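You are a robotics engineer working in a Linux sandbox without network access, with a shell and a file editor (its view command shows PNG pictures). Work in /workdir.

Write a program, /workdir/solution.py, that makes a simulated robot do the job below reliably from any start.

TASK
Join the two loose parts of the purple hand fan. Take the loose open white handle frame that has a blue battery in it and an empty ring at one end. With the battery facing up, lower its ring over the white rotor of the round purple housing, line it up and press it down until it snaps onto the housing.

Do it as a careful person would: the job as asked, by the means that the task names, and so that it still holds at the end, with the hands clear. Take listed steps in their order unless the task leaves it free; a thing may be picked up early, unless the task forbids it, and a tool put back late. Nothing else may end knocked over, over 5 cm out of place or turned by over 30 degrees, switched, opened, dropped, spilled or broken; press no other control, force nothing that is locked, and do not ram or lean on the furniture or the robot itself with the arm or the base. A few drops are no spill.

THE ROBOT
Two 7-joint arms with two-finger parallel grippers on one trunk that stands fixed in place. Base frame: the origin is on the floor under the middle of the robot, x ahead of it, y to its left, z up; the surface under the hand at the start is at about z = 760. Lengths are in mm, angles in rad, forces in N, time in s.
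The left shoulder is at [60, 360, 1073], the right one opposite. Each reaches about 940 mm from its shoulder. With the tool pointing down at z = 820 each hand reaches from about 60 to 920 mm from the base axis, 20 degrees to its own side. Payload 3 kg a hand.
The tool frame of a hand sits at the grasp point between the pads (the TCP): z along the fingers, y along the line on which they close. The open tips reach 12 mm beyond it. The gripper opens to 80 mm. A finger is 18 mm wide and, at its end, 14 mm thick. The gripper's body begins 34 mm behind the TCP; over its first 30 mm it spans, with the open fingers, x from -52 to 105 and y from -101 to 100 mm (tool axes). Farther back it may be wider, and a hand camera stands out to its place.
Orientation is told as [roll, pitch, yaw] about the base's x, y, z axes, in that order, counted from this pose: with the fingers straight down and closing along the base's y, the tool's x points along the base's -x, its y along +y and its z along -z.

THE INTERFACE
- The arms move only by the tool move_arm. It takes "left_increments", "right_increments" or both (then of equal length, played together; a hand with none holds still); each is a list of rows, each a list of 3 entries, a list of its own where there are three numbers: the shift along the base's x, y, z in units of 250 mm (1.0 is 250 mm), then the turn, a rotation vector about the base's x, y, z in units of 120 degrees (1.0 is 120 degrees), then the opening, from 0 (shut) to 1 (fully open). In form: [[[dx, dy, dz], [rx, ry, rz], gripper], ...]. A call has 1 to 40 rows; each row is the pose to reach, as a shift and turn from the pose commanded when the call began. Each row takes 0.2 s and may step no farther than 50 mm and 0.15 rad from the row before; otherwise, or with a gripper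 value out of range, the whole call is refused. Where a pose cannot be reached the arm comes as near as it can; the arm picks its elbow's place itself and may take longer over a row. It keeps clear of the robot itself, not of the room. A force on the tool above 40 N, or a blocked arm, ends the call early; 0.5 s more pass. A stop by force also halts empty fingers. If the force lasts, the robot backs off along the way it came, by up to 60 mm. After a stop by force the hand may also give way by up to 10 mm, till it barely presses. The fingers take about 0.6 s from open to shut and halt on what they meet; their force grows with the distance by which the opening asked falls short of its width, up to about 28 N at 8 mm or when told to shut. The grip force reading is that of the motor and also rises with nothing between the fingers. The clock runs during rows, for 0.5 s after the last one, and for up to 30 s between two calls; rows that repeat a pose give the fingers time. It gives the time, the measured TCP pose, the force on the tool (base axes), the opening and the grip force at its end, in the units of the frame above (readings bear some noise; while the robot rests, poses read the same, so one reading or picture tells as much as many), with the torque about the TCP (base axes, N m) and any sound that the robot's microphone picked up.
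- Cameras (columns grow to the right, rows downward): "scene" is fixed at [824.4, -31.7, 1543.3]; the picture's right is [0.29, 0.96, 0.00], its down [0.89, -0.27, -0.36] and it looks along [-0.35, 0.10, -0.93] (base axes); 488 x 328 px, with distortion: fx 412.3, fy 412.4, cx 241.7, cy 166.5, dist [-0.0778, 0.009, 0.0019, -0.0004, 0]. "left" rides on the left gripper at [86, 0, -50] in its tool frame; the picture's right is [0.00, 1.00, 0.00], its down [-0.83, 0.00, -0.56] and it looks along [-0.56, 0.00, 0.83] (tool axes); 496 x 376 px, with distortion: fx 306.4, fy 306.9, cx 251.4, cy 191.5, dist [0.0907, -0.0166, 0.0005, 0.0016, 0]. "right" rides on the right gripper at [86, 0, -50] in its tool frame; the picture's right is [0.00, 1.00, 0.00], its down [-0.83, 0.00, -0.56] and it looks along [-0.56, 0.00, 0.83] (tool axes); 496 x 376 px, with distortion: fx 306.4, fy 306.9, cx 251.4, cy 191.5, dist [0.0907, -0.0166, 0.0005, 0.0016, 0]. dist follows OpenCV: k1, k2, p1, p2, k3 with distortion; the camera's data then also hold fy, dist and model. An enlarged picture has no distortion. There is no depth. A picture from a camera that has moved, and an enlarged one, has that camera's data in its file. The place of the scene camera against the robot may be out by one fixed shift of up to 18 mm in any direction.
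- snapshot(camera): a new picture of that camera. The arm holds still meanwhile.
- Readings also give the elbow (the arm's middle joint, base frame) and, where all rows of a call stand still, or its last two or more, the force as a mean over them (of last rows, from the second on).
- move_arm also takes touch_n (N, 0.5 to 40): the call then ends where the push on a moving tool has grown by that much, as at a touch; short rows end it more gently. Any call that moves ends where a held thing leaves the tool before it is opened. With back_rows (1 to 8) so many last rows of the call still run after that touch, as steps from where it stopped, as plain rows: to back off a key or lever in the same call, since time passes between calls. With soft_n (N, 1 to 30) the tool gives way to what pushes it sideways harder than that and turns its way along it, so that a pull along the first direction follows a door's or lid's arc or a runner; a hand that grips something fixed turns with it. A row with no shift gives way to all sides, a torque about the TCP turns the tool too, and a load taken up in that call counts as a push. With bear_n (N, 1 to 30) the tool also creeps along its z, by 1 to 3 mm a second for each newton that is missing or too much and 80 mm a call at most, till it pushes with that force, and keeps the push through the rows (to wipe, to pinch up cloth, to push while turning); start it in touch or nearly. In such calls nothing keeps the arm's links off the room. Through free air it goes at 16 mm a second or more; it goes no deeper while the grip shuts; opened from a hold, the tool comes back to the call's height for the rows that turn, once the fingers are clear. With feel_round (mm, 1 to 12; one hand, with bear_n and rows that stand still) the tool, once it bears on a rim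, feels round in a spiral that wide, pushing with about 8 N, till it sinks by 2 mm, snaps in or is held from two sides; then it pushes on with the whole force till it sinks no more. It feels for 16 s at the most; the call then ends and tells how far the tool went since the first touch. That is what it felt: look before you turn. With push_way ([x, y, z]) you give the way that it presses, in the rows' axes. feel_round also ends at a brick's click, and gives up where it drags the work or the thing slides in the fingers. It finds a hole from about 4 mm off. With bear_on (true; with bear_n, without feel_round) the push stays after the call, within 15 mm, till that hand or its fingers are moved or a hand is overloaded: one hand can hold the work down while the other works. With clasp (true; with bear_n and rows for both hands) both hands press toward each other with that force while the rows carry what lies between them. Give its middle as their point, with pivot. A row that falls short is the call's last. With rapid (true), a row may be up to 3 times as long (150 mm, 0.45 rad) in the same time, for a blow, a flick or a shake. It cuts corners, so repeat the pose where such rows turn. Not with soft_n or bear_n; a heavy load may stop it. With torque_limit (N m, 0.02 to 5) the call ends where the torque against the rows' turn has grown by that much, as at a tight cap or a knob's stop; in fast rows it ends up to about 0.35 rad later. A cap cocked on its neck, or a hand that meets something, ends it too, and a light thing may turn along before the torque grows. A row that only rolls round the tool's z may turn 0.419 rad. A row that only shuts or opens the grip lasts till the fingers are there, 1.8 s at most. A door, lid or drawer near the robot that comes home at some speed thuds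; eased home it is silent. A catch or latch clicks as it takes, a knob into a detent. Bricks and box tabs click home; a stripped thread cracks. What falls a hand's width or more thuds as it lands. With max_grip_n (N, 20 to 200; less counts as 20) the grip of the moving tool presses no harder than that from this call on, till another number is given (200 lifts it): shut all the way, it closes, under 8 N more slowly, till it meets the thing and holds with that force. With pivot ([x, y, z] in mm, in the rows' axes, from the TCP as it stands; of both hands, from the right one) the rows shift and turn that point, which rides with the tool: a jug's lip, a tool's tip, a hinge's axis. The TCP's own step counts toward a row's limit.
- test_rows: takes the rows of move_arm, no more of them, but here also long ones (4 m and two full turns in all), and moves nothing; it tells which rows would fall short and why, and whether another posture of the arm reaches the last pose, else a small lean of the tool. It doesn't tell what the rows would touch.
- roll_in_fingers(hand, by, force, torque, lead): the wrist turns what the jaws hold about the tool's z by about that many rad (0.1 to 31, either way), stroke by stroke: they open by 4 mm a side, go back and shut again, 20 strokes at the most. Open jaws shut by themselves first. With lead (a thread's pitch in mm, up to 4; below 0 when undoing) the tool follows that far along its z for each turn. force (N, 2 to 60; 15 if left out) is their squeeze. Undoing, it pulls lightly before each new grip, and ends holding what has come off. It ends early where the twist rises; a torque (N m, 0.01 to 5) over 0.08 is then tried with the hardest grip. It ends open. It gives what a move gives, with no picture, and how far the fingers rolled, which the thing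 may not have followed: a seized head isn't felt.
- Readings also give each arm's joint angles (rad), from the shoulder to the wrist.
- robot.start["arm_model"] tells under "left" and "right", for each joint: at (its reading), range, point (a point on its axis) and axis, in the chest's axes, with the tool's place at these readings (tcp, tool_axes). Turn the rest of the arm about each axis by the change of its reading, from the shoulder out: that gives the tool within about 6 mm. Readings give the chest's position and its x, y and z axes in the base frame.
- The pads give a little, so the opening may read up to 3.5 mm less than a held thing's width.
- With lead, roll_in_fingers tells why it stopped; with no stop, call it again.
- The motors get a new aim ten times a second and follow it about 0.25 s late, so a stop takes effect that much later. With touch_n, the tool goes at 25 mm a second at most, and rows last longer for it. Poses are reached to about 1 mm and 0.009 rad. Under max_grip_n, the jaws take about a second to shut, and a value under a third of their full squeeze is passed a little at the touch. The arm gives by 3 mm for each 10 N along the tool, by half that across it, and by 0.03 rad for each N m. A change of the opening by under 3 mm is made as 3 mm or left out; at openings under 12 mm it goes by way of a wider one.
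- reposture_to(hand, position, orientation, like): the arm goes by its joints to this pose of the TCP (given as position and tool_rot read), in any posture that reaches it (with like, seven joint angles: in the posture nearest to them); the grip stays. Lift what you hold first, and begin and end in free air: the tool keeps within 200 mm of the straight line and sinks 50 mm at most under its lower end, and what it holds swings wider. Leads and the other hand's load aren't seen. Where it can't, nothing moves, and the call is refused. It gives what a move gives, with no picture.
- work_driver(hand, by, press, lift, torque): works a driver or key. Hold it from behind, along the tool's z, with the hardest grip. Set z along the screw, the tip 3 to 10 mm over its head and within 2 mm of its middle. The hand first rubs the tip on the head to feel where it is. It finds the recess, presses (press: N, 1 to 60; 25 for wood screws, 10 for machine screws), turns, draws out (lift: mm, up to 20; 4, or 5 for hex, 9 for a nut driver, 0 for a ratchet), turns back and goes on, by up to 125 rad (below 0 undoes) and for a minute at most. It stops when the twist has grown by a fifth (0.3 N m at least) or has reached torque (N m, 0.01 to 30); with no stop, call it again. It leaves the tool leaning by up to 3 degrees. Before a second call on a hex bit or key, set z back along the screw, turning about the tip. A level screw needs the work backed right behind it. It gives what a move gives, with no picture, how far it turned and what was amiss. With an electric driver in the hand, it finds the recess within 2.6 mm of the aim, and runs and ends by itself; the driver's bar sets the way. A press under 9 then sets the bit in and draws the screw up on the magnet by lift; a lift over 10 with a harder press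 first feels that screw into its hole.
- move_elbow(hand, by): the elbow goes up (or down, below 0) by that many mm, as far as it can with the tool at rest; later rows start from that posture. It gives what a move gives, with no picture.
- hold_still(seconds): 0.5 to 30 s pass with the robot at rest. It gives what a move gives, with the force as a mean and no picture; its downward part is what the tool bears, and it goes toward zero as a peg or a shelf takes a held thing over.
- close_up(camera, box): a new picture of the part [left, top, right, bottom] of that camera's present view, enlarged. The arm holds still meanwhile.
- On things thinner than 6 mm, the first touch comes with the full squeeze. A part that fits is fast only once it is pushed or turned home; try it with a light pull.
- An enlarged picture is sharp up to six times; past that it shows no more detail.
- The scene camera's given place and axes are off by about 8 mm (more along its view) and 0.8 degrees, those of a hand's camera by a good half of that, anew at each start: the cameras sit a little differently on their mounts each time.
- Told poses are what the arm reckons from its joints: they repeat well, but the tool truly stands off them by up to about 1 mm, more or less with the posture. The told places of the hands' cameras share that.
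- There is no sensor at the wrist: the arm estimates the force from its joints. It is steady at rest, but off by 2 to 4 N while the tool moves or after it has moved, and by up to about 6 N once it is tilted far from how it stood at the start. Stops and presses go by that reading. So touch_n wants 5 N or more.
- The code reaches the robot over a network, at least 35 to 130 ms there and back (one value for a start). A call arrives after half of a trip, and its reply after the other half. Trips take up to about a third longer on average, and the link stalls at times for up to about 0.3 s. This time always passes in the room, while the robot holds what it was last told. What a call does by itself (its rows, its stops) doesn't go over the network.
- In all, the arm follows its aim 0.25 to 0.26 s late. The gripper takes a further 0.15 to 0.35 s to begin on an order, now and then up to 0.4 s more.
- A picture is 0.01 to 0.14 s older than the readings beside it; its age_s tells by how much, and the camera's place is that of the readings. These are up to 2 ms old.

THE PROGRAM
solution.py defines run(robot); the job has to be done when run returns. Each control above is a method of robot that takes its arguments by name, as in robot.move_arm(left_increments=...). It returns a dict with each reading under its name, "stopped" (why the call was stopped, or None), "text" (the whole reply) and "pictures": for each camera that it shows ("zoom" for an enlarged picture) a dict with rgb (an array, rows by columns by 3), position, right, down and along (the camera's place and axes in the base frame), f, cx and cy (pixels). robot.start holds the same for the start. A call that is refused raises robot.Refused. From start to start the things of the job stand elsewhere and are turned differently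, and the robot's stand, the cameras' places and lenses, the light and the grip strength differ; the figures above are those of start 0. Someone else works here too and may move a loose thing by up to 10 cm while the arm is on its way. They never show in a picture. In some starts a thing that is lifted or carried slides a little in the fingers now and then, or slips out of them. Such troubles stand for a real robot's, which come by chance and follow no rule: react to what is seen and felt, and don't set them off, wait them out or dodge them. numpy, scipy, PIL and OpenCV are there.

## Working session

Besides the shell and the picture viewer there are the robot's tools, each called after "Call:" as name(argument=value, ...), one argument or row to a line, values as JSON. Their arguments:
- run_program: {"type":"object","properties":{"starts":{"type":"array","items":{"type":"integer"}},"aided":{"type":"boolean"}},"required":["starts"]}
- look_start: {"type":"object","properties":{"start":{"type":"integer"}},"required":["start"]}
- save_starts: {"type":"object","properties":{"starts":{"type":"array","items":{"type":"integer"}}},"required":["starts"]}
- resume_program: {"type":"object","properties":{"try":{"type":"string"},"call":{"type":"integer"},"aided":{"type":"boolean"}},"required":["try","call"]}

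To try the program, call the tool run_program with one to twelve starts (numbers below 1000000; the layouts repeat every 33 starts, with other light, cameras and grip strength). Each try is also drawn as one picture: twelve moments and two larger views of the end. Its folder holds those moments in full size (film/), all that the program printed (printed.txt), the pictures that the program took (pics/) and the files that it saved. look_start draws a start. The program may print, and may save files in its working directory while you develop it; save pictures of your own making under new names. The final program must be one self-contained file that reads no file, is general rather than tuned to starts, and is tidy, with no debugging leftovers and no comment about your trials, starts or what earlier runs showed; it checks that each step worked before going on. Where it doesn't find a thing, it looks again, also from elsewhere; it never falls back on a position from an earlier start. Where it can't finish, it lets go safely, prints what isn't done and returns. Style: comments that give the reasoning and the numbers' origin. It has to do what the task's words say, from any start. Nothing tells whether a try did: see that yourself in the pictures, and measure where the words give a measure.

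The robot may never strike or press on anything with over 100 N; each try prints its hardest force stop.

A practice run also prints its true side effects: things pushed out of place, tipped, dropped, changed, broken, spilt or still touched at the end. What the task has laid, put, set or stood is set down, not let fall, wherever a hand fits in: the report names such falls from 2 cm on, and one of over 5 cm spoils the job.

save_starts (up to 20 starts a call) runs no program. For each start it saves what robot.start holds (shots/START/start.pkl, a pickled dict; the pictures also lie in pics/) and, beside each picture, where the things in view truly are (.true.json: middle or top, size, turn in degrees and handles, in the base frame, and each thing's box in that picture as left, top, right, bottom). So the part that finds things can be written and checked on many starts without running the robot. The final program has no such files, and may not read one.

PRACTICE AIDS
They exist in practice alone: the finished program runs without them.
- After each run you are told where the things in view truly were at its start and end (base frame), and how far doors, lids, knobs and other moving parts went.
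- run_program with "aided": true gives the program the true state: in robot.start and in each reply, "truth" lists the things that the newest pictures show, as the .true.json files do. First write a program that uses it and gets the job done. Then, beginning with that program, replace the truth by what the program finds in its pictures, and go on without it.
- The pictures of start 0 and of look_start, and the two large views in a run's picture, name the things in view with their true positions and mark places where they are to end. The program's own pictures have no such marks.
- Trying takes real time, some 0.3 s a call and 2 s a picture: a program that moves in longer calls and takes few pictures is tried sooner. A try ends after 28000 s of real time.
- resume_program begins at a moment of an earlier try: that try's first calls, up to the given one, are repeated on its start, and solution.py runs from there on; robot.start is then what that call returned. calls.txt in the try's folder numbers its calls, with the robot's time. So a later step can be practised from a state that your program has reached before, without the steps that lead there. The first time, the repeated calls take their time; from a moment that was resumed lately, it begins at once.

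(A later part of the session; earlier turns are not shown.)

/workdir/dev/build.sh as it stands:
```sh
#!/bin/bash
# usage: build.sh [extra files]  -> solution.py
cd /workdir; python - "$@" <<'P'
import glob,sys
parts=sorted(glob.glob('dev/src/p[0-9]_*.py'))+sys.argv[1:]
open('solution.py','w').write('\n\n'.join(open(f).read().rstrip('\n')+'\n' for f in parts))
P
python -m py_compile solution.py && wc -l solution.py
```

View /workdir/dev/end_050.png

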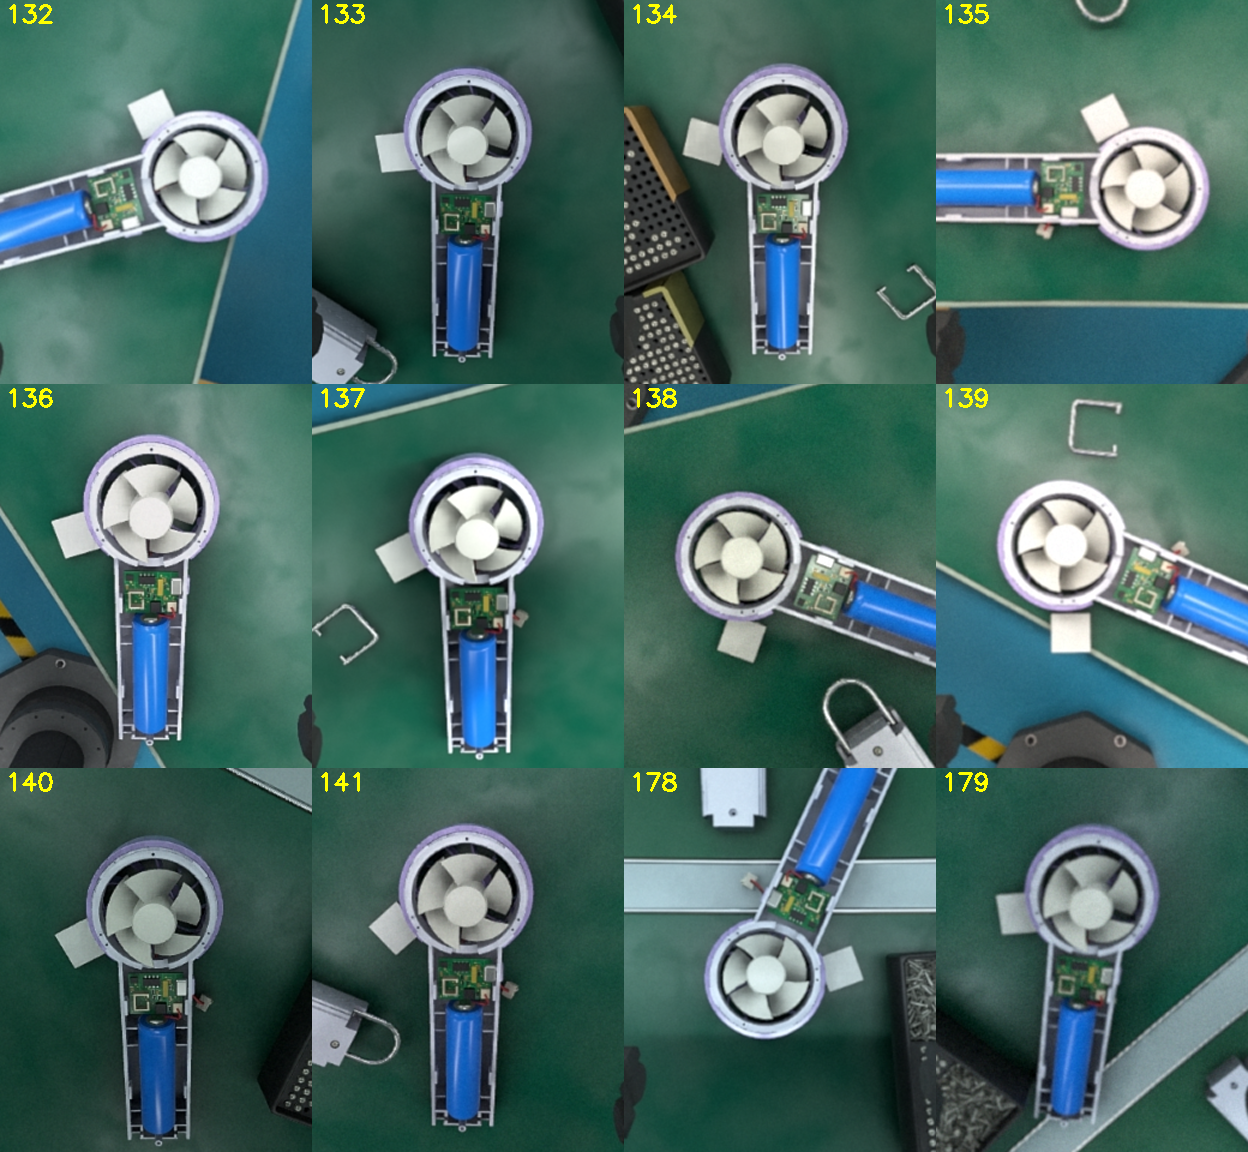

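```bash
cd /workdir && ls runs/050_start134 runs/050_start134/pics | head -80; cat runs/050_start134/printed.txt; cat dev/x_debug.py; cat dev/src/p7*.py
```

```text
runs/050_start134:
calls.txt
film
film.png
pics
printed.txt
solution.py

runs/050_start134/pics:
000_left.json
000_left.png
000_right.json
000_right.png
000_scene.json
000_scene.png
004_right.json
004_right.png
006_right.json
006_right.png
008_right.json
008_right.png
011_zoom.json
011_zoom.png
014_zoom.json
014_zoom.png
017_right.json
017_right.png
019_right.json
019_right.png
021_right.json
021_right.png
024_right.json
024_right.png
026_right.json
026_right.png
028_right.json
028_right.png
032_right.json
032_right.png
042_zoom.json
042_zoom.png
045_zoom.json
045_zoom.png
052_left.json
052_left.png
055_left.json
055_left.png
073_right.json
073_right.png
082_right.json
082_right.png
088_right.json
088_right.png
093_right.json
093_right.png
100_right.json
100_right.png
The frame is snapped onto the housing.
# ---- DEBUG wrappers (dev only)
import pickle as _pk, time as _time
np.set_printoptions(precision=2,suppress=True,linewidth=200)
_LOG=[]; _T0=_time.process_time()
def _show(P): return np.r_[P.p,np.degrees(Rotation.from_matrix(P.R).as_euler('xyz'))]
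_f=open('log.txt','w')
def _log(*a):
    print(*a,file=_f); _f.flush()
def _pv(v):
    d=dict(v.__dict__); d['rgb']=d['rgb'].astype('u1'); d['clear']=d['clear']>0; d['told']=tuple(d['told']); d['camera']=tuple(d['camera']); return d
def _wrapfit(name):
    g=globals()[name]
    def w(view,guess,*a,**k):
        r=g(view,guess,*a,**k)
        _log('  ',name,'guess',_show(guess),'->',r and (_show(r.pose),round(float(r.share),2),r.count))
        _LOG.append((name,_pv(view),tuple(guess),a,r and (tuple(r.pose),r.share,r.count)))
        return r
    globals()[name]=w
for _n in ('fit_housing','fit_frame','fit_held_frame'): _wrapfit(_n)
_LAST={}
_fb=frame_by_battery
def frame_by_battery(view,last,half,table):
    r=_fb(view,last,half,table); _log('   battery',r and (_show(r[0]),r[1])); _LOG.append(('battery',_pv(view),tuple(last),(half,table),r and (tuple(r[0]),r[1],0))); return r
def _wrapm(cls,name,post=None):
    g=getattr(cls,name)
    def w(self,*a,**k):
        if not post: _log(name,'t',_LAST.get('t'),'cpu',round(_time.process_time()-_T0))
        r=g(self,*a,**k)
        if post: post(self,r,*a,**k)
        return r
    setattr(cls,name,w)
for _n in ('look_round','survey','inspect_housing','shift_housing','pick_frame','put_frame_down','seat_ring','line_up','let_go','press_ring','clear_hands','carry','pass_frame_on','recover_frame','lay_frame_flat','lower_ring','see_frame_on_housing'): _wrapm(Job,_n)
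def _truth(rep):
    return ' '.join(f"{t['name'][:5]}{t['centre']}/{t['yaw']}/{t['tilt']}" for t in rep.get('truth') or [] if t['name'] in ('motor housing',) or (t['name']=='handle frame' and t['centre'][0]<870 and abs(t['centre'][0]-879)>2))
def _cool(rep):
    j=_LAST.get('job')
    if j and j.housing:
        for t in rep.get('truth') or []:
            if t['name'] in ('cooling plate','motor plug') and np.linalg.norm((np.array(t['centre'])-j.housing.p)[:2])<85:
                v=(t['name'],tuple(t['centre']),t['yaw'],t['tilt'])
                if v!=_LAST.get(t['name']): _LAST[t['name']]=v; _log('   COOLER',v)
def _pplay(self,r,stances,opening,**k):
    _cool(self.reading)
    _LAST['t']=self.reading['time']; j=_LAST.get('job')
    _log('     move',self.side[0],len(stances),stances[-1].p,np.degrees(stances[-1][1:]),'err',self.tool.p-stances[-1].p,'F',self.read('ft_force'),'gap',self.read('finger_gap'),'q3',self.read('joint angles')[2],'q7',self.read('joint angles')[6],r or '',self.reading.get('heard') or '',
         ('ring-h',_show(chain(inverse(j.housing),j.carried()))) if j and j.in_hand and np.linalg.norm((j.carried().p-j.housing.p)[:2])<10 else '',_truth(self.reading))
    if 'feel_round' in k: _log('  FEEL',self.reading['text'][:400])
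    if r=='out of reach': _log([l for l in self.reading['text'].split('\n') if 'out of reach' in l])
_wrapm(Arm,'play',_pplay)
_wrapm(Mounts,'learn',lambda s,r,*a:_log('   learn',_show(r),'L',s.offsets['left']*[1,1,1,57,57,57],'R',s.offsets['right']*[1,1,1,57,57,57],'table',round(s.table,2)))
def _pplan(s,r,home):
    _log('  PLAN',r and (round(float(r.cost),1),r.hold.arm.side,round(np.degrees(r.hold.lean)),r.direct,r.shift and (r.shift.arm.side,r.shift.path[-1].p-r.shift.path[0].p,round(np.degrees(r.shift.path[-1].yaw-r.shift.path[0].yaw)),round(np.degrees(r.shift.grip.pitch)))),'room',s.room_cost(s.housing))
    j=_LAST['job']; _LOG.append(('plan',[[_pv(x) for x in v.views] for v in j.surveys],j.table,tuple(s.housing),s.frame and tuple(s.frame),tuple(home)))
_wrapm(Planner,'plan',_pplan)
_wrapm(Planner,'resting_place',lambda s,r,*a:_log('  REST',r[0] and (_show(r[0]),r[1].arm.side,round(np.degrees(r[1].lean)),r[1].at)))
_wrapm(Job,'housing_comes_along',lambda s,r:_log('  ALONG',r))
_wrapm(Job,'__init__',lambda s,r,*a:_LAST.update(job=s))
_run=run
def run(robot):
    try: _run(robot)
    finally:
        _log('end t',_LAST.get('t'),'cpu',round(_time.process_time()-_T0)); _pk.dump(_LOG,open('log.pkl','wb'))
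# ----------------------------------------------------------------------------------- the job

Survey = namedtuple("Survey", "middle views")
RING_MIDDLE = np.array([0, 0, RING_FOOT])
ATTEMPTS = 20


def rubbing(stance, width):
    """A level spiral out from the stance, and back."""
    return [stance._replace(p=stance.p + width * k * way(13 * k)) for k in np.linspace(0.35, 1, 14)] + [stance]


class Job:
    def __init__(self, robot):
        self.robot = robot
        self.arms = [Arm(robot, "left"), Arm(robot, "right")]
        self.mounts = Mounts()
        self.surveys, self.map, self.plan = [], None, None
        self.housing = self.frame = None      # where they were last seen
        self.taken_from = None                # where the frame last lay well
        self.home = None                      # the housing before this program moved it
        self.doubt = 0                        # how far the housing may be from there
        self.hold = None                      # how the frame is or was last held
        self.in_hand = None                   # while it is held: its pose in that tool's axes
        self.tips = [0.]                      # and by how much it may have tipped from that pose
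        self.ring_is_on = False               # whether the ring has come down onto the housing
        self.astray = False                   # whether the frame may have fallen and lie anyhow
        self.parked = set()

    @property
    def table(self):
        return self.mounts.table

    @property
    def snapped(self):
        return any(arm.heard_snap for arm in self.arms)

    def carried(self):
        return chain(self.hold.arm.tool, self.in_hand)

    def load(self, sag=0.):
        """The undersides of the hand and the held frame, in the tool's axes; its heavy end may sag."""
        frame = place(self.in_hand, FOOTPRINT)
        tips = [*self.tips, sag * np.sign(self.hold.at - BALANCE_AT)]
        return np.concatenate([hand_points(2 * WALL_OUT)] + [frame @ turn("y", tip) for tip in tips])

    def planner(self):
        return Planner(self.arms, self.map, self.housing, self.frame)

    # ---- moving

    def park(self, arm):
        if arm not in self.parked:
            angle = RAD(20) * np.sign(arm.shoulder[1])
            rest = Stance(arm.shoulder * [1, 1, 0] + 550 * way(angle) + (self.table + 270) * UP, angle, 0.)
            if arm.move(*arm.route(arm.unwound(rest), self.table + 200), opening=80.) or arm.is_twisted():
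                arm.reposture(rest)
            self.parked.add(arm)

    def go(self, arm, stance, opening=80., sequel=None):
        """Take an empty hand to the stance, over everything on the table."""
        self.park(self.arms[arm is self.arms[0]])
        self.parked.discard(arm)
        arm.travel(arm.unwound(stance, sequel), self.table + TALLEST + 40, opening=opening)

    def step(self, arm, *stances, **options):
        stop = arm.move(*stances, **options)
        if stop:
            raise Trouble(f"the {arm.side} arm was stopped: {stop}")

    def set_fingers(self, arm, opening):
        arm.play([arm.aim] * 5, opening)

    # ---- looking

    def bare_picture(self, arm):
        return self.mounts.correct(View(self.robot.snapshot(camera=arm.side)["pictures"][arm.side], arm.side))

    def picture(self, arm):
        view = self.bare_picture(arm)
        view.hide_fingers(arm.tool, arm.read("finger_gap"))
        return view

    def close_up(self, arm, point, size):
        """An enlarged picture that reaches about size mm to each side of the point."""
        whole = View(self.robot.start["pictures"][arm.side], arm.side)
        whole.told = chain(arm.tool, Pose(CAMERA_AT, CAMERA_AXES))
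        limits = np.array(whole.clear.shape[::-1])
        half = np.minimum(size * pixels_per_mm(self.mounts.correct(whole), point) / limits[1], 0.5) * limits
        middle = np.clip(whole.project(point), half, limits - half)
        box = [int(v) for v in np.r_[middle - half, middle + half]]
        view = View(self.robot.close_up(camera=arm.side, box=box)["pictures"]["zoom"], arm.side)
        self.mounts.correct(view).hide_fingers(arm.tool, arm.read("finger_gap"))
        return view

    def look_through_ring(self):
        """Measure how the frame sits in the fingers; returns the view with the frame masked."""
        arm = self.hold.arm
        view = self.bare_picture(arm)               # the ring is in front of the fingers
        fit = fit_held_frame(view, self.carried())
        if fit is None:
            self.tips = RAD([-45, -20, 0, 20, 45])      # tipped any farther, it meets the gripper
            raise Trouble("the ring is not where the hand should hold it")
        self.in_hand = chain(inverse(arm.tool), fit.pose)
        view.hide_frame(fit.pose)
        view.hide_fingers(arm.tool, arm.read("finger_gap"))
        return view

    def viewpoint(self, arms, point, distance, pitches, other_yaw=None):
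        """The easiest (arm, stance) that looks at the point; if it can, well apart from other_yaw."""
        options = []
        for arm in arms:
            for angle in RAD(np.arange(0, 360, 15)):
                for k, pitch in enumerate(pitches):
                    stance = arm.unwound(looking_at(point, distance, angle, pitch))
                    cost = 3 * k + 0.3 * abs(stance.yaw - arm.aim.yaw) + np.linalg.norm(point - arm.shoulder) / 100
                    if other_yaw is not None:
                        cost += 15 * max(RAD(75) - abs(wrap(angle - other_yaw)), 0)
                    options.append((cost + 2 * arm.strain(stance), arm, stance))
        cost, arm, stance = min(options, key=lambda option: option[0])
        if not np.isfinite(cost):
            raise OutOfSight("no hand can look there")
        return arm, stance

    def survey(self, spot, reuse=90):
        """Three pictures from 400 mm above the spot, 60 mm apart, unless some near it are at hand."""
        spot = np.r_[spot[:2], self.table]
        for survey in self.surveys:
            if np.linalg.norm(survey.middle - spot) < reuse:
                return survey
        arm, stance = self.viewpoint(self.arms, spot, 400, [CAMERA_SLANT, RAD(20)])
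        self.go(arm, stance)
        views = [self.picture(arm)]
        for side in (1, -1):
            self.step(arm, stance._replace(p=stance.p - 60 * way(arm.azimuth(stance.p) + side * np.pi / 4)))
            views.append(self.picture(arm))
        self.surveys.append(Survey(spot, views))
        return self.surveys[-1]

    def spots(self, last, guesser, offset):
        """Where to look for a part: where it was, where the scene camera has it, then all over."""
        if last is not None:
            yield place(last, offset)
        for fresh in (False, True):
            if fresh:
                for arm in self.arms:
                    self.park(arm)
            scene = (self.robot.snapshot(camera="scene") if fresh else self.robot.start)["pictures"]["scene"]
            for _, guess in guesser(View(scene), (650, 0), (400, 800), self.table)[:2]:
                yield place(guess, offset)
        for y in (-150, 150, -450, 450):
            for x in (780, 550):
                yield np.array([x, y, self.table])

    def guesses(self, last, guesser, offset, least):
        """Likely poses of a part, from the hand cameras' surveys of one spot after another."""
        tried = []
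        for spot in self.spots(last, guesser, offset):
            try:
                survey = self.survey(spot)
            except OutOfSight:
                continue
            if not any(survey is other for other in tried):
                tried.append(survey)
                view = self.mounts.correct(survey.views[0])
                found = guesser(view, survey.middle, 240, self.table)
                yield from (guess for score, guess in found[:2] if score > least)

    def inspect_housing(self, guess, arms):
        """From straight above, where the notch shows, and then from another side."""
        point = guess.p + RIM_Z * UP
        arm, stance = self.viewpoint(arms, point, 165, [CAMERA_SLANT, RAD(24)])
        self.go(arm, stance)
        first = self.close_up(arm, point, 55)
        fit = fit_housing(first, guess, self.mounts.margin(arm.side) + 2, from_above=True)
        if fit is None:
            return None
        self.go(*self.viewpoint([arm], point, 165, [RAD(10), RAD(22), CAMERA_SLANT], stance.yaw))
        second = self.close_up(arm, point, 55)
        again = fit_housing(second, fit.pose, self.mounts.margin(arm.side))
        return again and self.mounts.learn([first, second], [fit.pose, again.pose], RIM_Z)

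    def find_housing(self):
        last = self.housing
        for guess in self.guesses(last, housing_guesses, [0, 0, 0], 0.1):
            found = self.inspect_housing(guess, self.arms)
            if found:
                if last is None or not close_to(last, found, 12):
                    self.home = found
                self.doubt = 0
                return found
        raise DeadEnd("the purple housing was not found")

    def find_frame(self):
        # In full view the frame scores about 0.5, other round things under 0.2.
        for guess in self.guesses(self.frame, frame_guesses, [50, 0, 0], 0.2):
            return guess
        self.astray = self.frame is not None
        raise DeadEnd("the frame was not found lying with its battery up")

    def draw_map(self):
        surveys = [[self.mounts.correct(view) for view in survey.views] for survey in self.surveys]
        self.map = TableMap(surveys, self.table, self.housing, self.frame)

    def look_round(self):
        self.surveys = []
        self.housing = self.find_housing()
        self.frame = self.taken_from = self.find_frame()
        # Each part needs the map all round it.
        for point in (self.housing.p, place(self.frame, [50, 0, 0])):
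            with suppress(OutOfSight):
                self.survey(point)
        self.draw_map()
        # Whatever the map does not show counts as tall, and the hand needs 150 mm round the housing.
< truncated lines 335-393 >
... hold):
        arm = hold.arm
        grip = arm.facing(holding(self.frame, hold))
        self.step(arm, grip.raised(70), opening=NARROW)
        self.step(arm, grip.raised(25))
        if arm.move(grip, stride=6, touch_n=8) or arm.read("ft_force")[2] > 4:
            if arm.tool.p[2] > grip.p[2] + 3:
                raise Trouble("a finger came down on something")
            self.step(arm, arm.aim.raised(2.5))       # the jaws must not scrape over the table
        self.set_fingers(arm, 0.)
        if abs(arm.read("finger_gap") - 2 * WALL_OUT) > 2.5:
            self.set_fingers(arm, NARROW)
            self.astray = True
            raise Trouble("the fingers did not close on the frame")
        self.hold, self.in_hand, self.tips = hold, chain(inverse(arm.tool), self.frame), [0.]

    def aim_for(self, goal):
        """The stance that brings the held frame to the goal, making up for the arm's present lag."""
        arm, now = self.hold.arm, self.carried()
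        aim = Stance(arm.aim.p, arm.aim.yaw + wrap(heading(goal) - heading(now)),
                     arm.aim.pitch + pitch_of(goal) - pitch_of(now))
        ring = place(self.in_hand, RING_MIDDLE)
        wanted = place(arm.aim.pose, ring) + place(goal, RING_MIDDLE) - place(now, RING_MIDDLE)
        return aim._replace(p=wanted - aim.pose.R @ ring)

    def carry(self, goal):
        """Take the frame to a stance, as low as its way allows, so that a slip does no harm."""
        arm = self.hold.arm
        goal = arm.unwound(goal)
        start, *route = self.planner().route(arm, goal, self.in_hand)
        route = [start] + [arm.within_reach(s) for s in route]
        # It keeps 7 mm over what the map shows, even if it slides in the fingers on the way,
        # and as much over things too flat for the map and over a housing that has been lost.
        level, sagging = (np.array([place(s.pose, self.load(sag)) for s in route]) for sag in (0., RAD(22)))
        unseen = self.table + (ROTOR_Z if self.doubt else LOWEST)
        lifts = 7 + np.maximum(self.map.obstacles(8, housing=self.housing)(sagging), unseen - level[..., 2].min(1))
        route = [s.raised(mm) for s, mm in zip(route, ndimage.maximum_filter1d(lifts, 3))]
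        self.step(arm, *route, goal, stride=18)

    def let_go(self):
        arm = self.hold.arm
        self.frame, self.in_hand = self.carried(), None
        self.set_fingers(arm, NARROW)
        self.step(arm, arm.aim.raised(35), stride=8)

    def put_frame_down(self, spot):
        """A frame that has tipped in the fingers is levelled again by the table."""
        arm = self.hold.arm
        down = holding(spot, self.hold)
        self.carry(down.raised(self.table + 14 - place(down.pose, self.load())[:, 2].min()))
        arm.move(arm.facing(down).raised(-1), stride=3, touch_n=12)
        self.let_go()
        self.frame = spot

    def ring_to(self, height):
        """The stance that has the ring level at this height over the housing."""
        arm = self.hold.arm
        stance = self.aim_for(lifted(self.housing, height))
        if not LEANS.min() - RAD(4) < stance.pitch < LEANS.max() + RAD(4) or not arm.reaches(stance):
            raise Trouble("the frame has tipped too far in the fingers")
        return stance

    def see_housing(self, view):
        fit = fit_housing(view, self.housing, 2) or fit_housing(view, self.housing, 7)
        if fit:
            self.housing = standing(fit.pose, self.table)
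        return bool(fit)

    def line_up(self):
        """Ring and housing are measured in one picture, so the camera's own errors cancel."""
        arm = self.hold.arm
        if not self.see_housing(self.look_through_ring()):
            # The ring may hide the rim: go to where the rim shows through it.
            ring = place(self.carried(), RING_MIDDLE)
            sight = ring - place(arm.tool, CAMERA_AT)
            wanted = self.housing.p + RIM_Z * UP + sight * (HOVER_Z + RING_Z - RIM_Z) / sight[2]
            self.step(arm, arm.aim._replace(p=arm.aim.p + wanted - ring), stride=15)
            if not self.see_housing(self.look_through_ring()):
                self.doubt = 100
                raise Trouble("the housing has been moved")
        for _ in range(4):
            off = chain(inverse(self.housing), self.carried())
            if np.hypot(*off.p[:2]) < 1.5 and abs(heading(off)) < RAD(1.5) and abs(pitch_of(off)) < RAD(2):
                return
            self.step(arm, self.ring_to(HOVER_Z), stride=15)
            self.see_housing(self.look_through_ring())
        raise Trouble("the ring does not stay over the housing")

    def lower_ring(self):
        """Down over the rotor, to just above the rim."""
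        arm = self.hold.arm
        self.line_up()
        if self.map.obstacles(2)(place(self.ring_to(SEAT_Z).pose, hand_points(NARROW))) > 0:
            raise Trouble("held like this, the frame leaves the hand no room")
        for height in (HOVER_Z - 6, SEAT_Z + 14, SEAT_Z + 9, SEAT_Z + 6):
            self.step(arm, self.ring_to(height), stride=5, touch_n=8)

    def seat_ring(self):
        """The fit is closer than the arm's aim, so the ring is rubbed round till it drops in."""
        arm = self.hold.arm
        self.ring_is_on = True
        for width in (0, 2.2, 3):
            # Aiming 1 mm too low makes the arm push with 5 to 10 N; more would tip the frame.
            if arm.move(self.ring_to(SEAT_Z - 1), stride=1.5, touch_n=18) is None and width:
                self.step(arm, *rubbing(arm.aim, width))
            self.look_through_ring()
            # Lying on the rim, the ring stands 2.5 to 3 mm higher than in its seat.
            if place(self.carried(), [RING_IN, 0, 0])[2] < self.table + SEAT_Z + 1.7:
                break
        self.let_go()

    def see_frame_on_housing(self, arm):
        """Let go, the frame rests on the sill and with its tail on the table, 7 degrees off level."""
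        guess = nudge(lifted(self.housing, SEAT_Z), np.array([0, 0, 0, 0, RAD(7), 0]), np.array([RIM_OUT, 0, 0]))
        point = place(guess, [20, 0, RING_Z])
        stance = looking_at(point, 170, heading(guess), RAD(20))
        if not np.isfinite(arm.strain(stance)):
            _, stance = self.viewpoint([arm], point, 170, [CAMERA_SLANT, RAD(20)])
        up = np.array([SEAT_Z * UP, np.zeros(3)])
        for shift in (3, 7):
            self.go(arm, stance)
            view = self.picture(arm)
            fit = fit_frame(view, guess, shift, RAD(6), past_rotor(view, self.housing, FRAME_EDGES + up) - up)
            if fit:
                self.frame = fit.pose
                self.housing = standing(Pose(place(fit.pose, RING_MIDDLE), fit.pose.R), self.table)
                return
            _, stance = self.viewpoint([arm], point, 170, [CAMERA_SLANT, RAD(20)], stance.yaw)
        raise Trouble("the frame is not seen on the housing")

    def press_ring(self):
        """Press on the ring itself with both fingertips; pushed by its handle, it only tips."""
        self.ring_is_on, self.astray = False, True      # unless it snaps in, it has to be set anew
        arm = self.plan.press.arm
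        self.see_frame_on_housing(arm)
        stance = pressing(self.housing, self.plan.press)
        self.go(arm, stance.raised(25), NARROW, stance)
        stance = arm.facing(stance)
        self.step(arm, stance.raised(9), stride=8, touch_n=10)
        arm.move(stance.raised(-25), stride=1.5, touch_n=24)      # the catches take at about 18 N
        self.step(arm, stance.raised(30), stride=8)
        if not self.snapped:
            raise Trouble("the ring did not snap in")
        self.see_frame_on_housing(arm)

    def housing_comes_along(self):
        """Lift the frame by 8 mm: the rotor keeps its place in the picture only if it rises too."""
        arm = self.hold.arm
        before = self.picture(arm)
        self.step(arm, arm.aim.raised(8), stride=2)
        after = self.picture(arm)
        rotor = level_grid(self.housing.p, 14, 0.5, self.table + ROTOR_Z - 5)
        lift = after.camera.p - before.camera.p
        (was, stayed, rose), known = zip(before.lay_flat(rotor), after.lay_flat(rotor), after.lay_flat(rotor + lift))
        known = np.all(known, 0)
        return np.abs(rose - was)[known].sum() < np.abs(stayed - was)[known].sum()

    def lay_frame_flat(self, hold, floor_side):
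        """Take a frame that leans on something, or stands on its side, to a bare spot."""
        arm = hold.arm
        grip = holding(self.frame, hold)
        self.go(arm, grip.raised(55), 62., grip)
        arm.move(arm.facing(grip), stride=5, touch_n=8)
        self.set_fingers(arm, 0.)
        self.hold, self.in_hand, self.tips = hold, chain(inverse(arm.tool), self.frame), RAD([-12, 0, 12])
        gap, down = arm.read("finger_gap"), arm.aim
        if not BATTERY_Z - 6 < gap < 2 * WALL_OUT + 8:
            self.let_go()
            raise Trouble("the fingers did not close on the fallen frame")
        if np.linalg.norm(self.frame.p - self.housing.p) < 12:
            if self.housing_comes_along():        # then the ring sticks in it and needs only the press
                self.step(arm, down, stride=2)
                self.ring_is_on = True
                return self.let_go()
            self.step(arm, down.raised(ROTOR_Z), stride=4)
        spot, _ = self.planner().resting_place(self.frame, RIM_OUT + 25, [(0, hold)])
        spot = spot or self.taken_from
        if gap > BATTERY_Z + 5:
            return self.put_frame_down(spot)
        # On its side it is pushed over by its upper wall, and falls 22 mm toward its floor.
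        across = floor_side * spot.R[:, 1]
        self.put_frame_down(Pose(spot.p - 22 * across, spot.R))
        beside = arm.aim.raised(-11)
        self.step(arm, beside, beside._replace(p=beside.p + 46 * across), stride=4, touch_n=10)
        self.frame = spot

    def lies_flat(self, view):
        """Whether the frame lies flat where its battery was seen, its ring at either end."""
        for pose in (self.frame, nudge(self.frame, np.array([0, 0, 0, 0, 0, np.pi]), BATTERY_MIDDLE * way(0))):
            fit = fit_frame(view, pose, self.mounts.margin(view.side), RAD(9))
            if fit:
                self.frame = standing(fit.pose, self.table)
                return fit.pose.R[2, 2] > np.cos(RAD(4)) and fit.pose.p[2] < self.table + SEAT_Z / 2
        return False

    def recover_frame(self):
        """See how a fallen frame lies, until it lies flat or with its ring in the housing."""
        for _ in range(4):
            survey = self.survey(place(self.frame, [BATTERY_MIDDLE, 0, 0]), reuse=0)
            sightings = (frame_by_battery(view, self.frame, 200, self.table) for view in survey.views)
            self.frame, _ = next(filter(None, sightings), (self.frame, 0))
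            hold = self.planner().rescue_hold()
            if hold is None:
                break
            arm = hold.arm
            self.go(*self.viewpoint([arm], place(self.frame, [BATTERY_MIDDLE, 0, BATTERY_Z]), 230, [CAMERA_SLANT]))
            view = self.picture(arm)
            sighting = frame_by_battery(view, self.frame, 70, self.table)
            if sighting is None:
                break
            self.frame, floor_side = sighting
            if self.lies_flat(view):
                break
            self.lay_frame_flat(hold, floor_side)
            if self.ring_is_on:
                break
        self.astray = False

    def pass_frame_on(self, planner):
        """Lay the frame where a hand that can set it on the housing can take it."""
        spot, hold = planner.resting_place(self.frame, RIM_OUT + 15, planner.picking_holds()[:6],
                                           planner.seating_holds(self.housing)[:6])
        if spot is None:
            raise DeadEnd("the frame cannot be brought into reach of the hand that has to set it")
        self.pick_frame(hold)
        self.put_frame_down(spot)

    def make_ready(self):
        """Bring both parts to where one hand can join them."""
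        for _ in range(5):
            planner = self.planner()
            plan = self.plan = planner.plan(self.home)
            if plan is None:
                raise DeadEnd("there is no room or reach to set the frame on the housing")
            if plan.shift:
                self.shift_housing(plan.shift)
            elif not plan.direct:
                self.pass_frame_on(planner)
            else:
                return
        raise Trouble("the parts do not come to lie as planned")

    def attempt(self):
        if self.astray and not self.ring_is_on:
            self.recover_frame()
        if not self.ring_is_on:
            self.look_round()
            self.make_ready()
            self.pick_frame(self.plan.hold)
            self.carry(self.ring_to(HOVER_Z))
            self.lower_ring()
            self.seat_ring()
        self.press_ring()

    def lay_frame_aside(self):
        arm = self.hold.arm
        if arm.read("finger_gap") < BATTERY_Z - 6:
            self.frame, self.in_hand, self.astray = self.carried(), None, True
        elif self.ring_is_on:
            self.let_go()
        else:
            spot, _ = self.planner().resting_place(self.carried(), RIM_OUT + 15 + self.doubt, [(0, self.hold)])
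            self.put_frame_down(spot or self.taken_from)

    def clear_hands(self):
        """Lay down a frame that is still held, and lift both hands off the table's things."""
        for _ in range(3):
            try:
                if self.in_hand:
                    self.lay_frame_aside()
            except Trouble as reason:
                print(f"While laying the frame down: {reason}.")
        if self.in_hand:
            arm = self.hold.arm
            arm.move(arm.aim.raised(self.table - arm.aim.p[2]), stride=3, touch_n=8)
            self.frame, self.in_hand, self.astray = self.carried(), None, True
            self.set_fingers(arm, NARROW)
        for arm in self.arms:
            if arm.aim.p[2] < self.table + TALLEST + 30:
                arm.move(arm.aim.raised(self.table + TALLEST + 40 - arm.aim.p[2]), stride=15)
            if arm.is_twisted():
                self.park(arm)


def run(robot):
    job = Job(robot)
    troubles = []

    def try_to(step, *arguments):
        try:
            step(*arguments)
        except (Trouble, robot.Refused) as trouble:
            print(f"Trouble: {trouble}.")
            troubles.append(trouble)

    for _ in range(ATTEMPTS):
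        try_to(job.attempt)
        try_to(job.clear_hands)
        # A dead end may come from a poor look; only the fourth one is believed.
        if job.snapped or sum(isinstance(trouble, DeadEnd) for trouble in troubles) == 4:
            break
    for arm in job.arms:
        try_to(job.park, arm)
    print("The frame is snapped onto the housing." if job.snapped else
          "Not done: the frame is not snapped onto the housing.")
```

```bash
cd /workdir && cp -r dev/src dev/src_ctx11a && dev/build.sh dev/x_debug.py
```

```text
1785 solution.py
```

Call:
run_program(
  starts=[134,2,35],
  aided=true,
)

```text
start 134: the program ran to its end; ended at 176 s after 79 calls; force stops 0; side effects: none; picture: runs/051_start134/film.png
truly, at the start (base frame, mm): motor housing middle [595.0, -324.0, 773.0], turned 68.0 degrees; fan rotor middle [595.0, -324.0, 793.0], turned to 0.0 degrees (shut 0.0, open 360.0); small screw middle [515.0, -414.0, 761.0], turned 16.0 degrees; cooling plate middle [602.0, -370.0, 762.0], turned 2.0 degrees; motor lead middle [635.0, -332.0, 775.0]; small screw middle [521.0, -438.0, 761.0], turned 36.0 degrees; small screw middle [529.0, -442.0, 761.0], turned -109.0 degrees; small screw middle [525.0, -444.0, 761.0], turned -123.0 degrees; small screw middle [505.0, -445.0, 761.0], turned -159.0 degrees; small screw middle [530.0, -451.0, 761.0], turned 71.0 degrees; small screw middle [518.0, -451.0, 761.0], turned -118.0 degrees; small screw middle [536.0, -452.0, 761.0], turned 28.0 degrees; small screw middle [523.0, -453.0, 761.0], turned 50.0 degrees; small screw middle [527.0, -458.0, 761.0], turned -23.0 degrees; small screw middle [537.0, -458.0, 761.0], turned 142.0 degrees; small screw middle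 [504.0, -459.0, 761.0], turned 36.0 degrees
truly, at the end (base frame, mm): motor housing middle [580.0, -300.0, 776.0], turned 95.0 degrees; driver bit middle [539.0, -559.0, 778.0], turned to 0.0 degrees (shut 0.0, open 360.0); driver lever middle [448.0, -514.0, 802.0], turned to -0.0 degrees (shut 0.0, open 7.0); small screw middle [556.0, -489.0, 761.0], turned -149.0 degrees; small screw middle [556.0, -482.0, 761.0], turned 141.0 degrees; small screw middle [562.0, -472.0, 761.0], turned -124.0 degrees; small screw middle [554.0, -468.0, 761.0], turned 91.0 degrees; small screw middle [545.0, -469.0, 761.0], turned 81.0 degrees; small screw middle [538.0, -464.0, 761.0], turned -6.0 degrees; small screw middle [552.0, -456.0, 761.0], turned -94.0 degrees; small screw middle [544.0, -457.0, 761.0], turned -67.0 degrees; electric screwdriver middle [440.0, -510.0, 778.0], turned -116.0 degrees; screw tray middle [670.0, -408.0, 773.0], turned -129.0 degrees; air speed tester middle [492.0, -786.0, 778.0], turned -135.0 degrees; cooling plate middle [597.0, -339.0, 762.0], turned 6.0 degrees; fan rotor middle [583.0, -300.0, 796.0], turned to 0.4 degrees (shut 0.0, open 360.0)
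truly, parts that move: fan rotor turns from 0 (shut) to 360 (open) degrees: 0 at the start, 0 to 0.4 on the way, 0.4 at the end; driver lever turns from 0 (shut) to 7 (open) degrees: -0 at the start, -0 to -0 on the way, -0 at the end; driver bit turns from 0 (shut) to 360 (open) degrees: 0 at the start, 0 to 0 on the way, 0 at the end; direction slide slides from 0 (shut) to 6 (open) mm: 0 at the start, 0 to 0 on the way, 0 at the end; long carton flap turns from 0 (shut) to 180 (open) degrees: 215.6 at the start, 215.6 to 215.6 on the way, 215.6 at the end; fan rotor turns from 0 (shut) to 360 (open) degrees: 0 at the start, 0 to 0 on the way, 0 at the end; fan rotor turns from 0 (shut) to 360 (open) degrees: -0 at the start, -0 to -0 on the way, -0 at the end; fan button slides from 0 (shut) to 1 (open) mm: -0 at the start, -0 to -0 on the way, -0 at the end
The frame is snapped onto the housing.

start 2: the program ran to its end; ended at 234 s after 113 calls; force stops 0; side effects: none; picture: runs/051_start2/film.png
truly, at the start (base frame, mm): motor housing middle [595.0, -324.0, 773.0], turned 68.0 degrees; driver lever middle [448.0, -514.0, 802.0], turned to -0.0 degrees (shut 0.0, open 7.0); fan rotor middle [595.0, -324.0, 793.0], turned to 0.0 degrees (shut 0.0, open 360.0); electric screwdriver middle [440.0, -510.0, 778.0], turned -116.0 degrees; cooling plate middle [602.0, -370.0, 762.0], turned 2.0 degrees; battery cell middle [768.0, 38.0, 772.0], turned -135.0 degrees; driver bit middle [539.0, -559.0, 778.0], turned to 0.0 degrees (shut 0.0, open 360.0); motor lead middle [635.0, -332.0, 775.0]; handle frame middle [793.0, 14.0, 771.0], turned -135.0 degrees; screw tray middle [670.0, -408.0, 773.0], turned -129.0 degrees; motor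 plug middle [656.0, -322.0, 763.0], turned 56.0 degrees; square hanging loop middle [629.0, -226.0, 761.0], turned 159.0 degrees; screw tray middle [745.0, -360.0, 773.0], turned -131.0 degrees; hand fan middle [338.0, -649.0, 776.0], turned -131.0 degrees; round hanging loop middle [835.0, -112.0, 769.0], turned -115.0 degrees; air speed tester middle [492.0, -786.0, 778.0], turned -135.0 degrees
truly, at the end (base frame, mm): motor housing middle [578.0, -292.0, 776.0], turned 95.0 degrees; driver bit middle [539.0, -559.0, 778.0], turned to 0.0 degrees (shut 0.0, open 360.0); driver lever middle [448.0, -514.0, 802.0], turned to -0.0 degrees (shut 0.0, open 7.0); small screw middle [556.0, -489.0, 761.0], turned -149.0 degrees; small screw middle [556.0, -482.0, 761.0], turned 141.0 degrees; small screw middle [562.0, -472.0, 761.0], turned -124.0 degrees; small screw middle [554.0, -468.0, 761.0], turned 91.0 degrees; small screw middle [545.0, -469.0, 761.0], turned 81.0 degrees; small screw middle [532.0, -471.0, 761.0], turned -166.0 degrees; small screw middle [538.0, -464.0, 761.0], turned -6.0 degrees; small screw middle [552.0, -456.0, 761.0], turned -94.0 degrees; small screw middle [544.0, -457.0, 761.0], turned -67.0 degrees; small screw middle [537.0, -458.0, 761.0], turned 142.0 degrees; small screw middle [536.0, -452.0, 761.0], turned 28.0 degrees; electric screwdriver middle [440.0, -510.0, 778.0], turned -116.0 degrees; screw tray middle [670.0, -408.0, 773.0], turned -129.0 degrees
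truly, parts that move: driver lever turns from 0 (shut) to 7 (open) degrees: -0 at the start, -0 to -0 on the way, -0 at the end; fan rotor turns from 0 (shut) to 360 (open) degrees: 0 at the start, 0 to 0.1 on the way, -0 at the end; driver bit turns from 0 (shut) to 360 (open) degrees: 0 at the start, 0 to 0 on the way, 0 at the end; long carton flap turns from 0 (shut) to 180 (open) degrees: 215.6 at the start, 215.6 to 215.6 on the way, 215.6 at the end; direction slide slides from 0 (shut) to 6 (open) mm: 0 at the start, 0 to 0 on the way, 0 at the end; fan rotor turns from 0 (shut) to 360 (open) degrees: -0 at the start, -0 to -0 on the way, -0 at the end; fan rotor turns from 0 (shut) to 360 (open) degrees: 0.1 at the start, 0.1 to 0.1 on the way, 0.1 at the end; fan button slides from 0 (shut) to 1 (open) mm: -0 at the start, -0 to -0 on the way, -0 at the end
Trouble: the frame cannot be brought into reach of the hand that has to set it.
The frame is snapped onto the housing.

start 35: the program ran to its end; ended at 254 s after 122 calls; force stops 0; side effects: none; picture: runs/051_start35/film.png
truly, at the start (base frame, mm): motor housing middle [595.0, -324.0, 773.0], turned 68.0 degrees; driver lever middle [448.0, -514.0, 802.0], turned to -0.0 degrees (shut 0.0, open 7.0); fan rotor middle [595.0, -324.0, 793.0], turned to 0.0 degrees (shut 0.0, open 360.0); electric screwdriver middle [440.0, -510.0, 778.0], turned -116.0 degrees; cooling plate middle [602.0, -370.0, 762.0], turned 2.0 degrees; motor lead middle [635.0, -332.0, 775.0]; driver bit middle [539.0, -559.0, 778.0], turned to 0.0 degrees (shut 0.0, open 360.0); screw tray middle [670.0, -408.0, 773.0], turned -129.0 degrees; motor plug middle [656.0, -322.0, 763.0], turned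 56.0 degrees; battery cell middle [768.0, 38.0, 772.0], turned -135.0 degrees; square hanging loop middle [629.0, -226.0, 761.0], turned 159.0 degrees; handle frame middle [793.0, 14.0, 771.0], turned -135.0 degrees; screw tray middle [745.0, -360.0, 773.0], turned -131.0 degrees; rear shell middle [299.0, -615.0, 793.0], turned -131.0 degrees; handle frame middle [299.0, -615.0, 781.0], turned -131.0 degrees; screwdriver plug middle [558.0, -275.0, 660.0], turned -135.0 degrees
truly, at the end (base frame, mm): motor housing middle [579.0, -295.0, 776.0], turned 97.0 degrees; driver bit middle [539.0, -559.0, 778.0], turned to 0.0 degrees (shut 0.0, open 360.0); driver lever middle [448.0, -514.0, 802.0], turned to -0.0 degrees (shut 0.0, open 7.0); small screw middle [556.0, -489.0, 761.0], turned -149.0 degrees; small screw middle [556.0, -482.0, 761.0], turned 141.0 degrees; small screw middle [562.0, -472.0, 761.0], turned -124.0 degrees; small screw middle [554.0, -468.0, 761.0], turned 91.0 degrees; small screw middle [545.0, -469.0, 761.0], turned 81.0 degrees; small screw middle [532.0, -471.0, 761.0], turned -166.0 degrees; small screw middle [538.0, -464.0, 761.0], turned -6.0 degrees; small screw middle [552.0, -456.0, 761.0], turned -94.0 degrees; small screw middle [544.0, -457.0, 761.0], turned -67.0 degrees; small screw middle [537.0, -458.0, 761.0], turned 142.0 degrees; small screw middle [536.0, -452.0, 761.0], turned 28.0 degrees; electric screwdriver middle [440.0, -510.0, 778.0], turned -116.0 degrees; screw tray middle [670.0, -408.0, 773.0], turned -129.0 degrees
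truly, parts that move: driver lever turns from 0 (shut) to 7 (open) degrees: -0 at the start, -0 to -0 on the way, -0 at the end; fan rotor turns from 0 (shut) to 360 (open) degrees: 0 at the start, 0 to 0.4 on the way, 0.1 at the end; driver bit turns from 0 (shut) to 360 (open) degrees: 0 at the start, 0 to 0 on the way, 0 at the end; long carton flap turns from 0 (shut) to 180 (open) degrees: 215.6 at the start, 215.6 to 215.6 on the way, 215.6 at the end; direction slide slides from 0 (shut) to 6 (open) mm: 0 at the start, 0 to 0 on the way, 0 at the end; fan rotor turns from 0 (shut) to 360 (open) degrees: -0 at the start, -0 to -0 on the way, -0 at the end; fan rotor turns from 0 (shut) to 360 (open) degrees: 0 at the start, 0 to 0 on the way, 0 at the end; fan button slides from 0 (shut) to 1 (open) mm: -0 at the start, -0 to -0 on the way, -0 at the end
Trouble: the right arm was stopped: stopped in row 14 (right hand): the held thing left the tool; the commanded pose is now the measured one.
The frame is snapped onto the housing.
```

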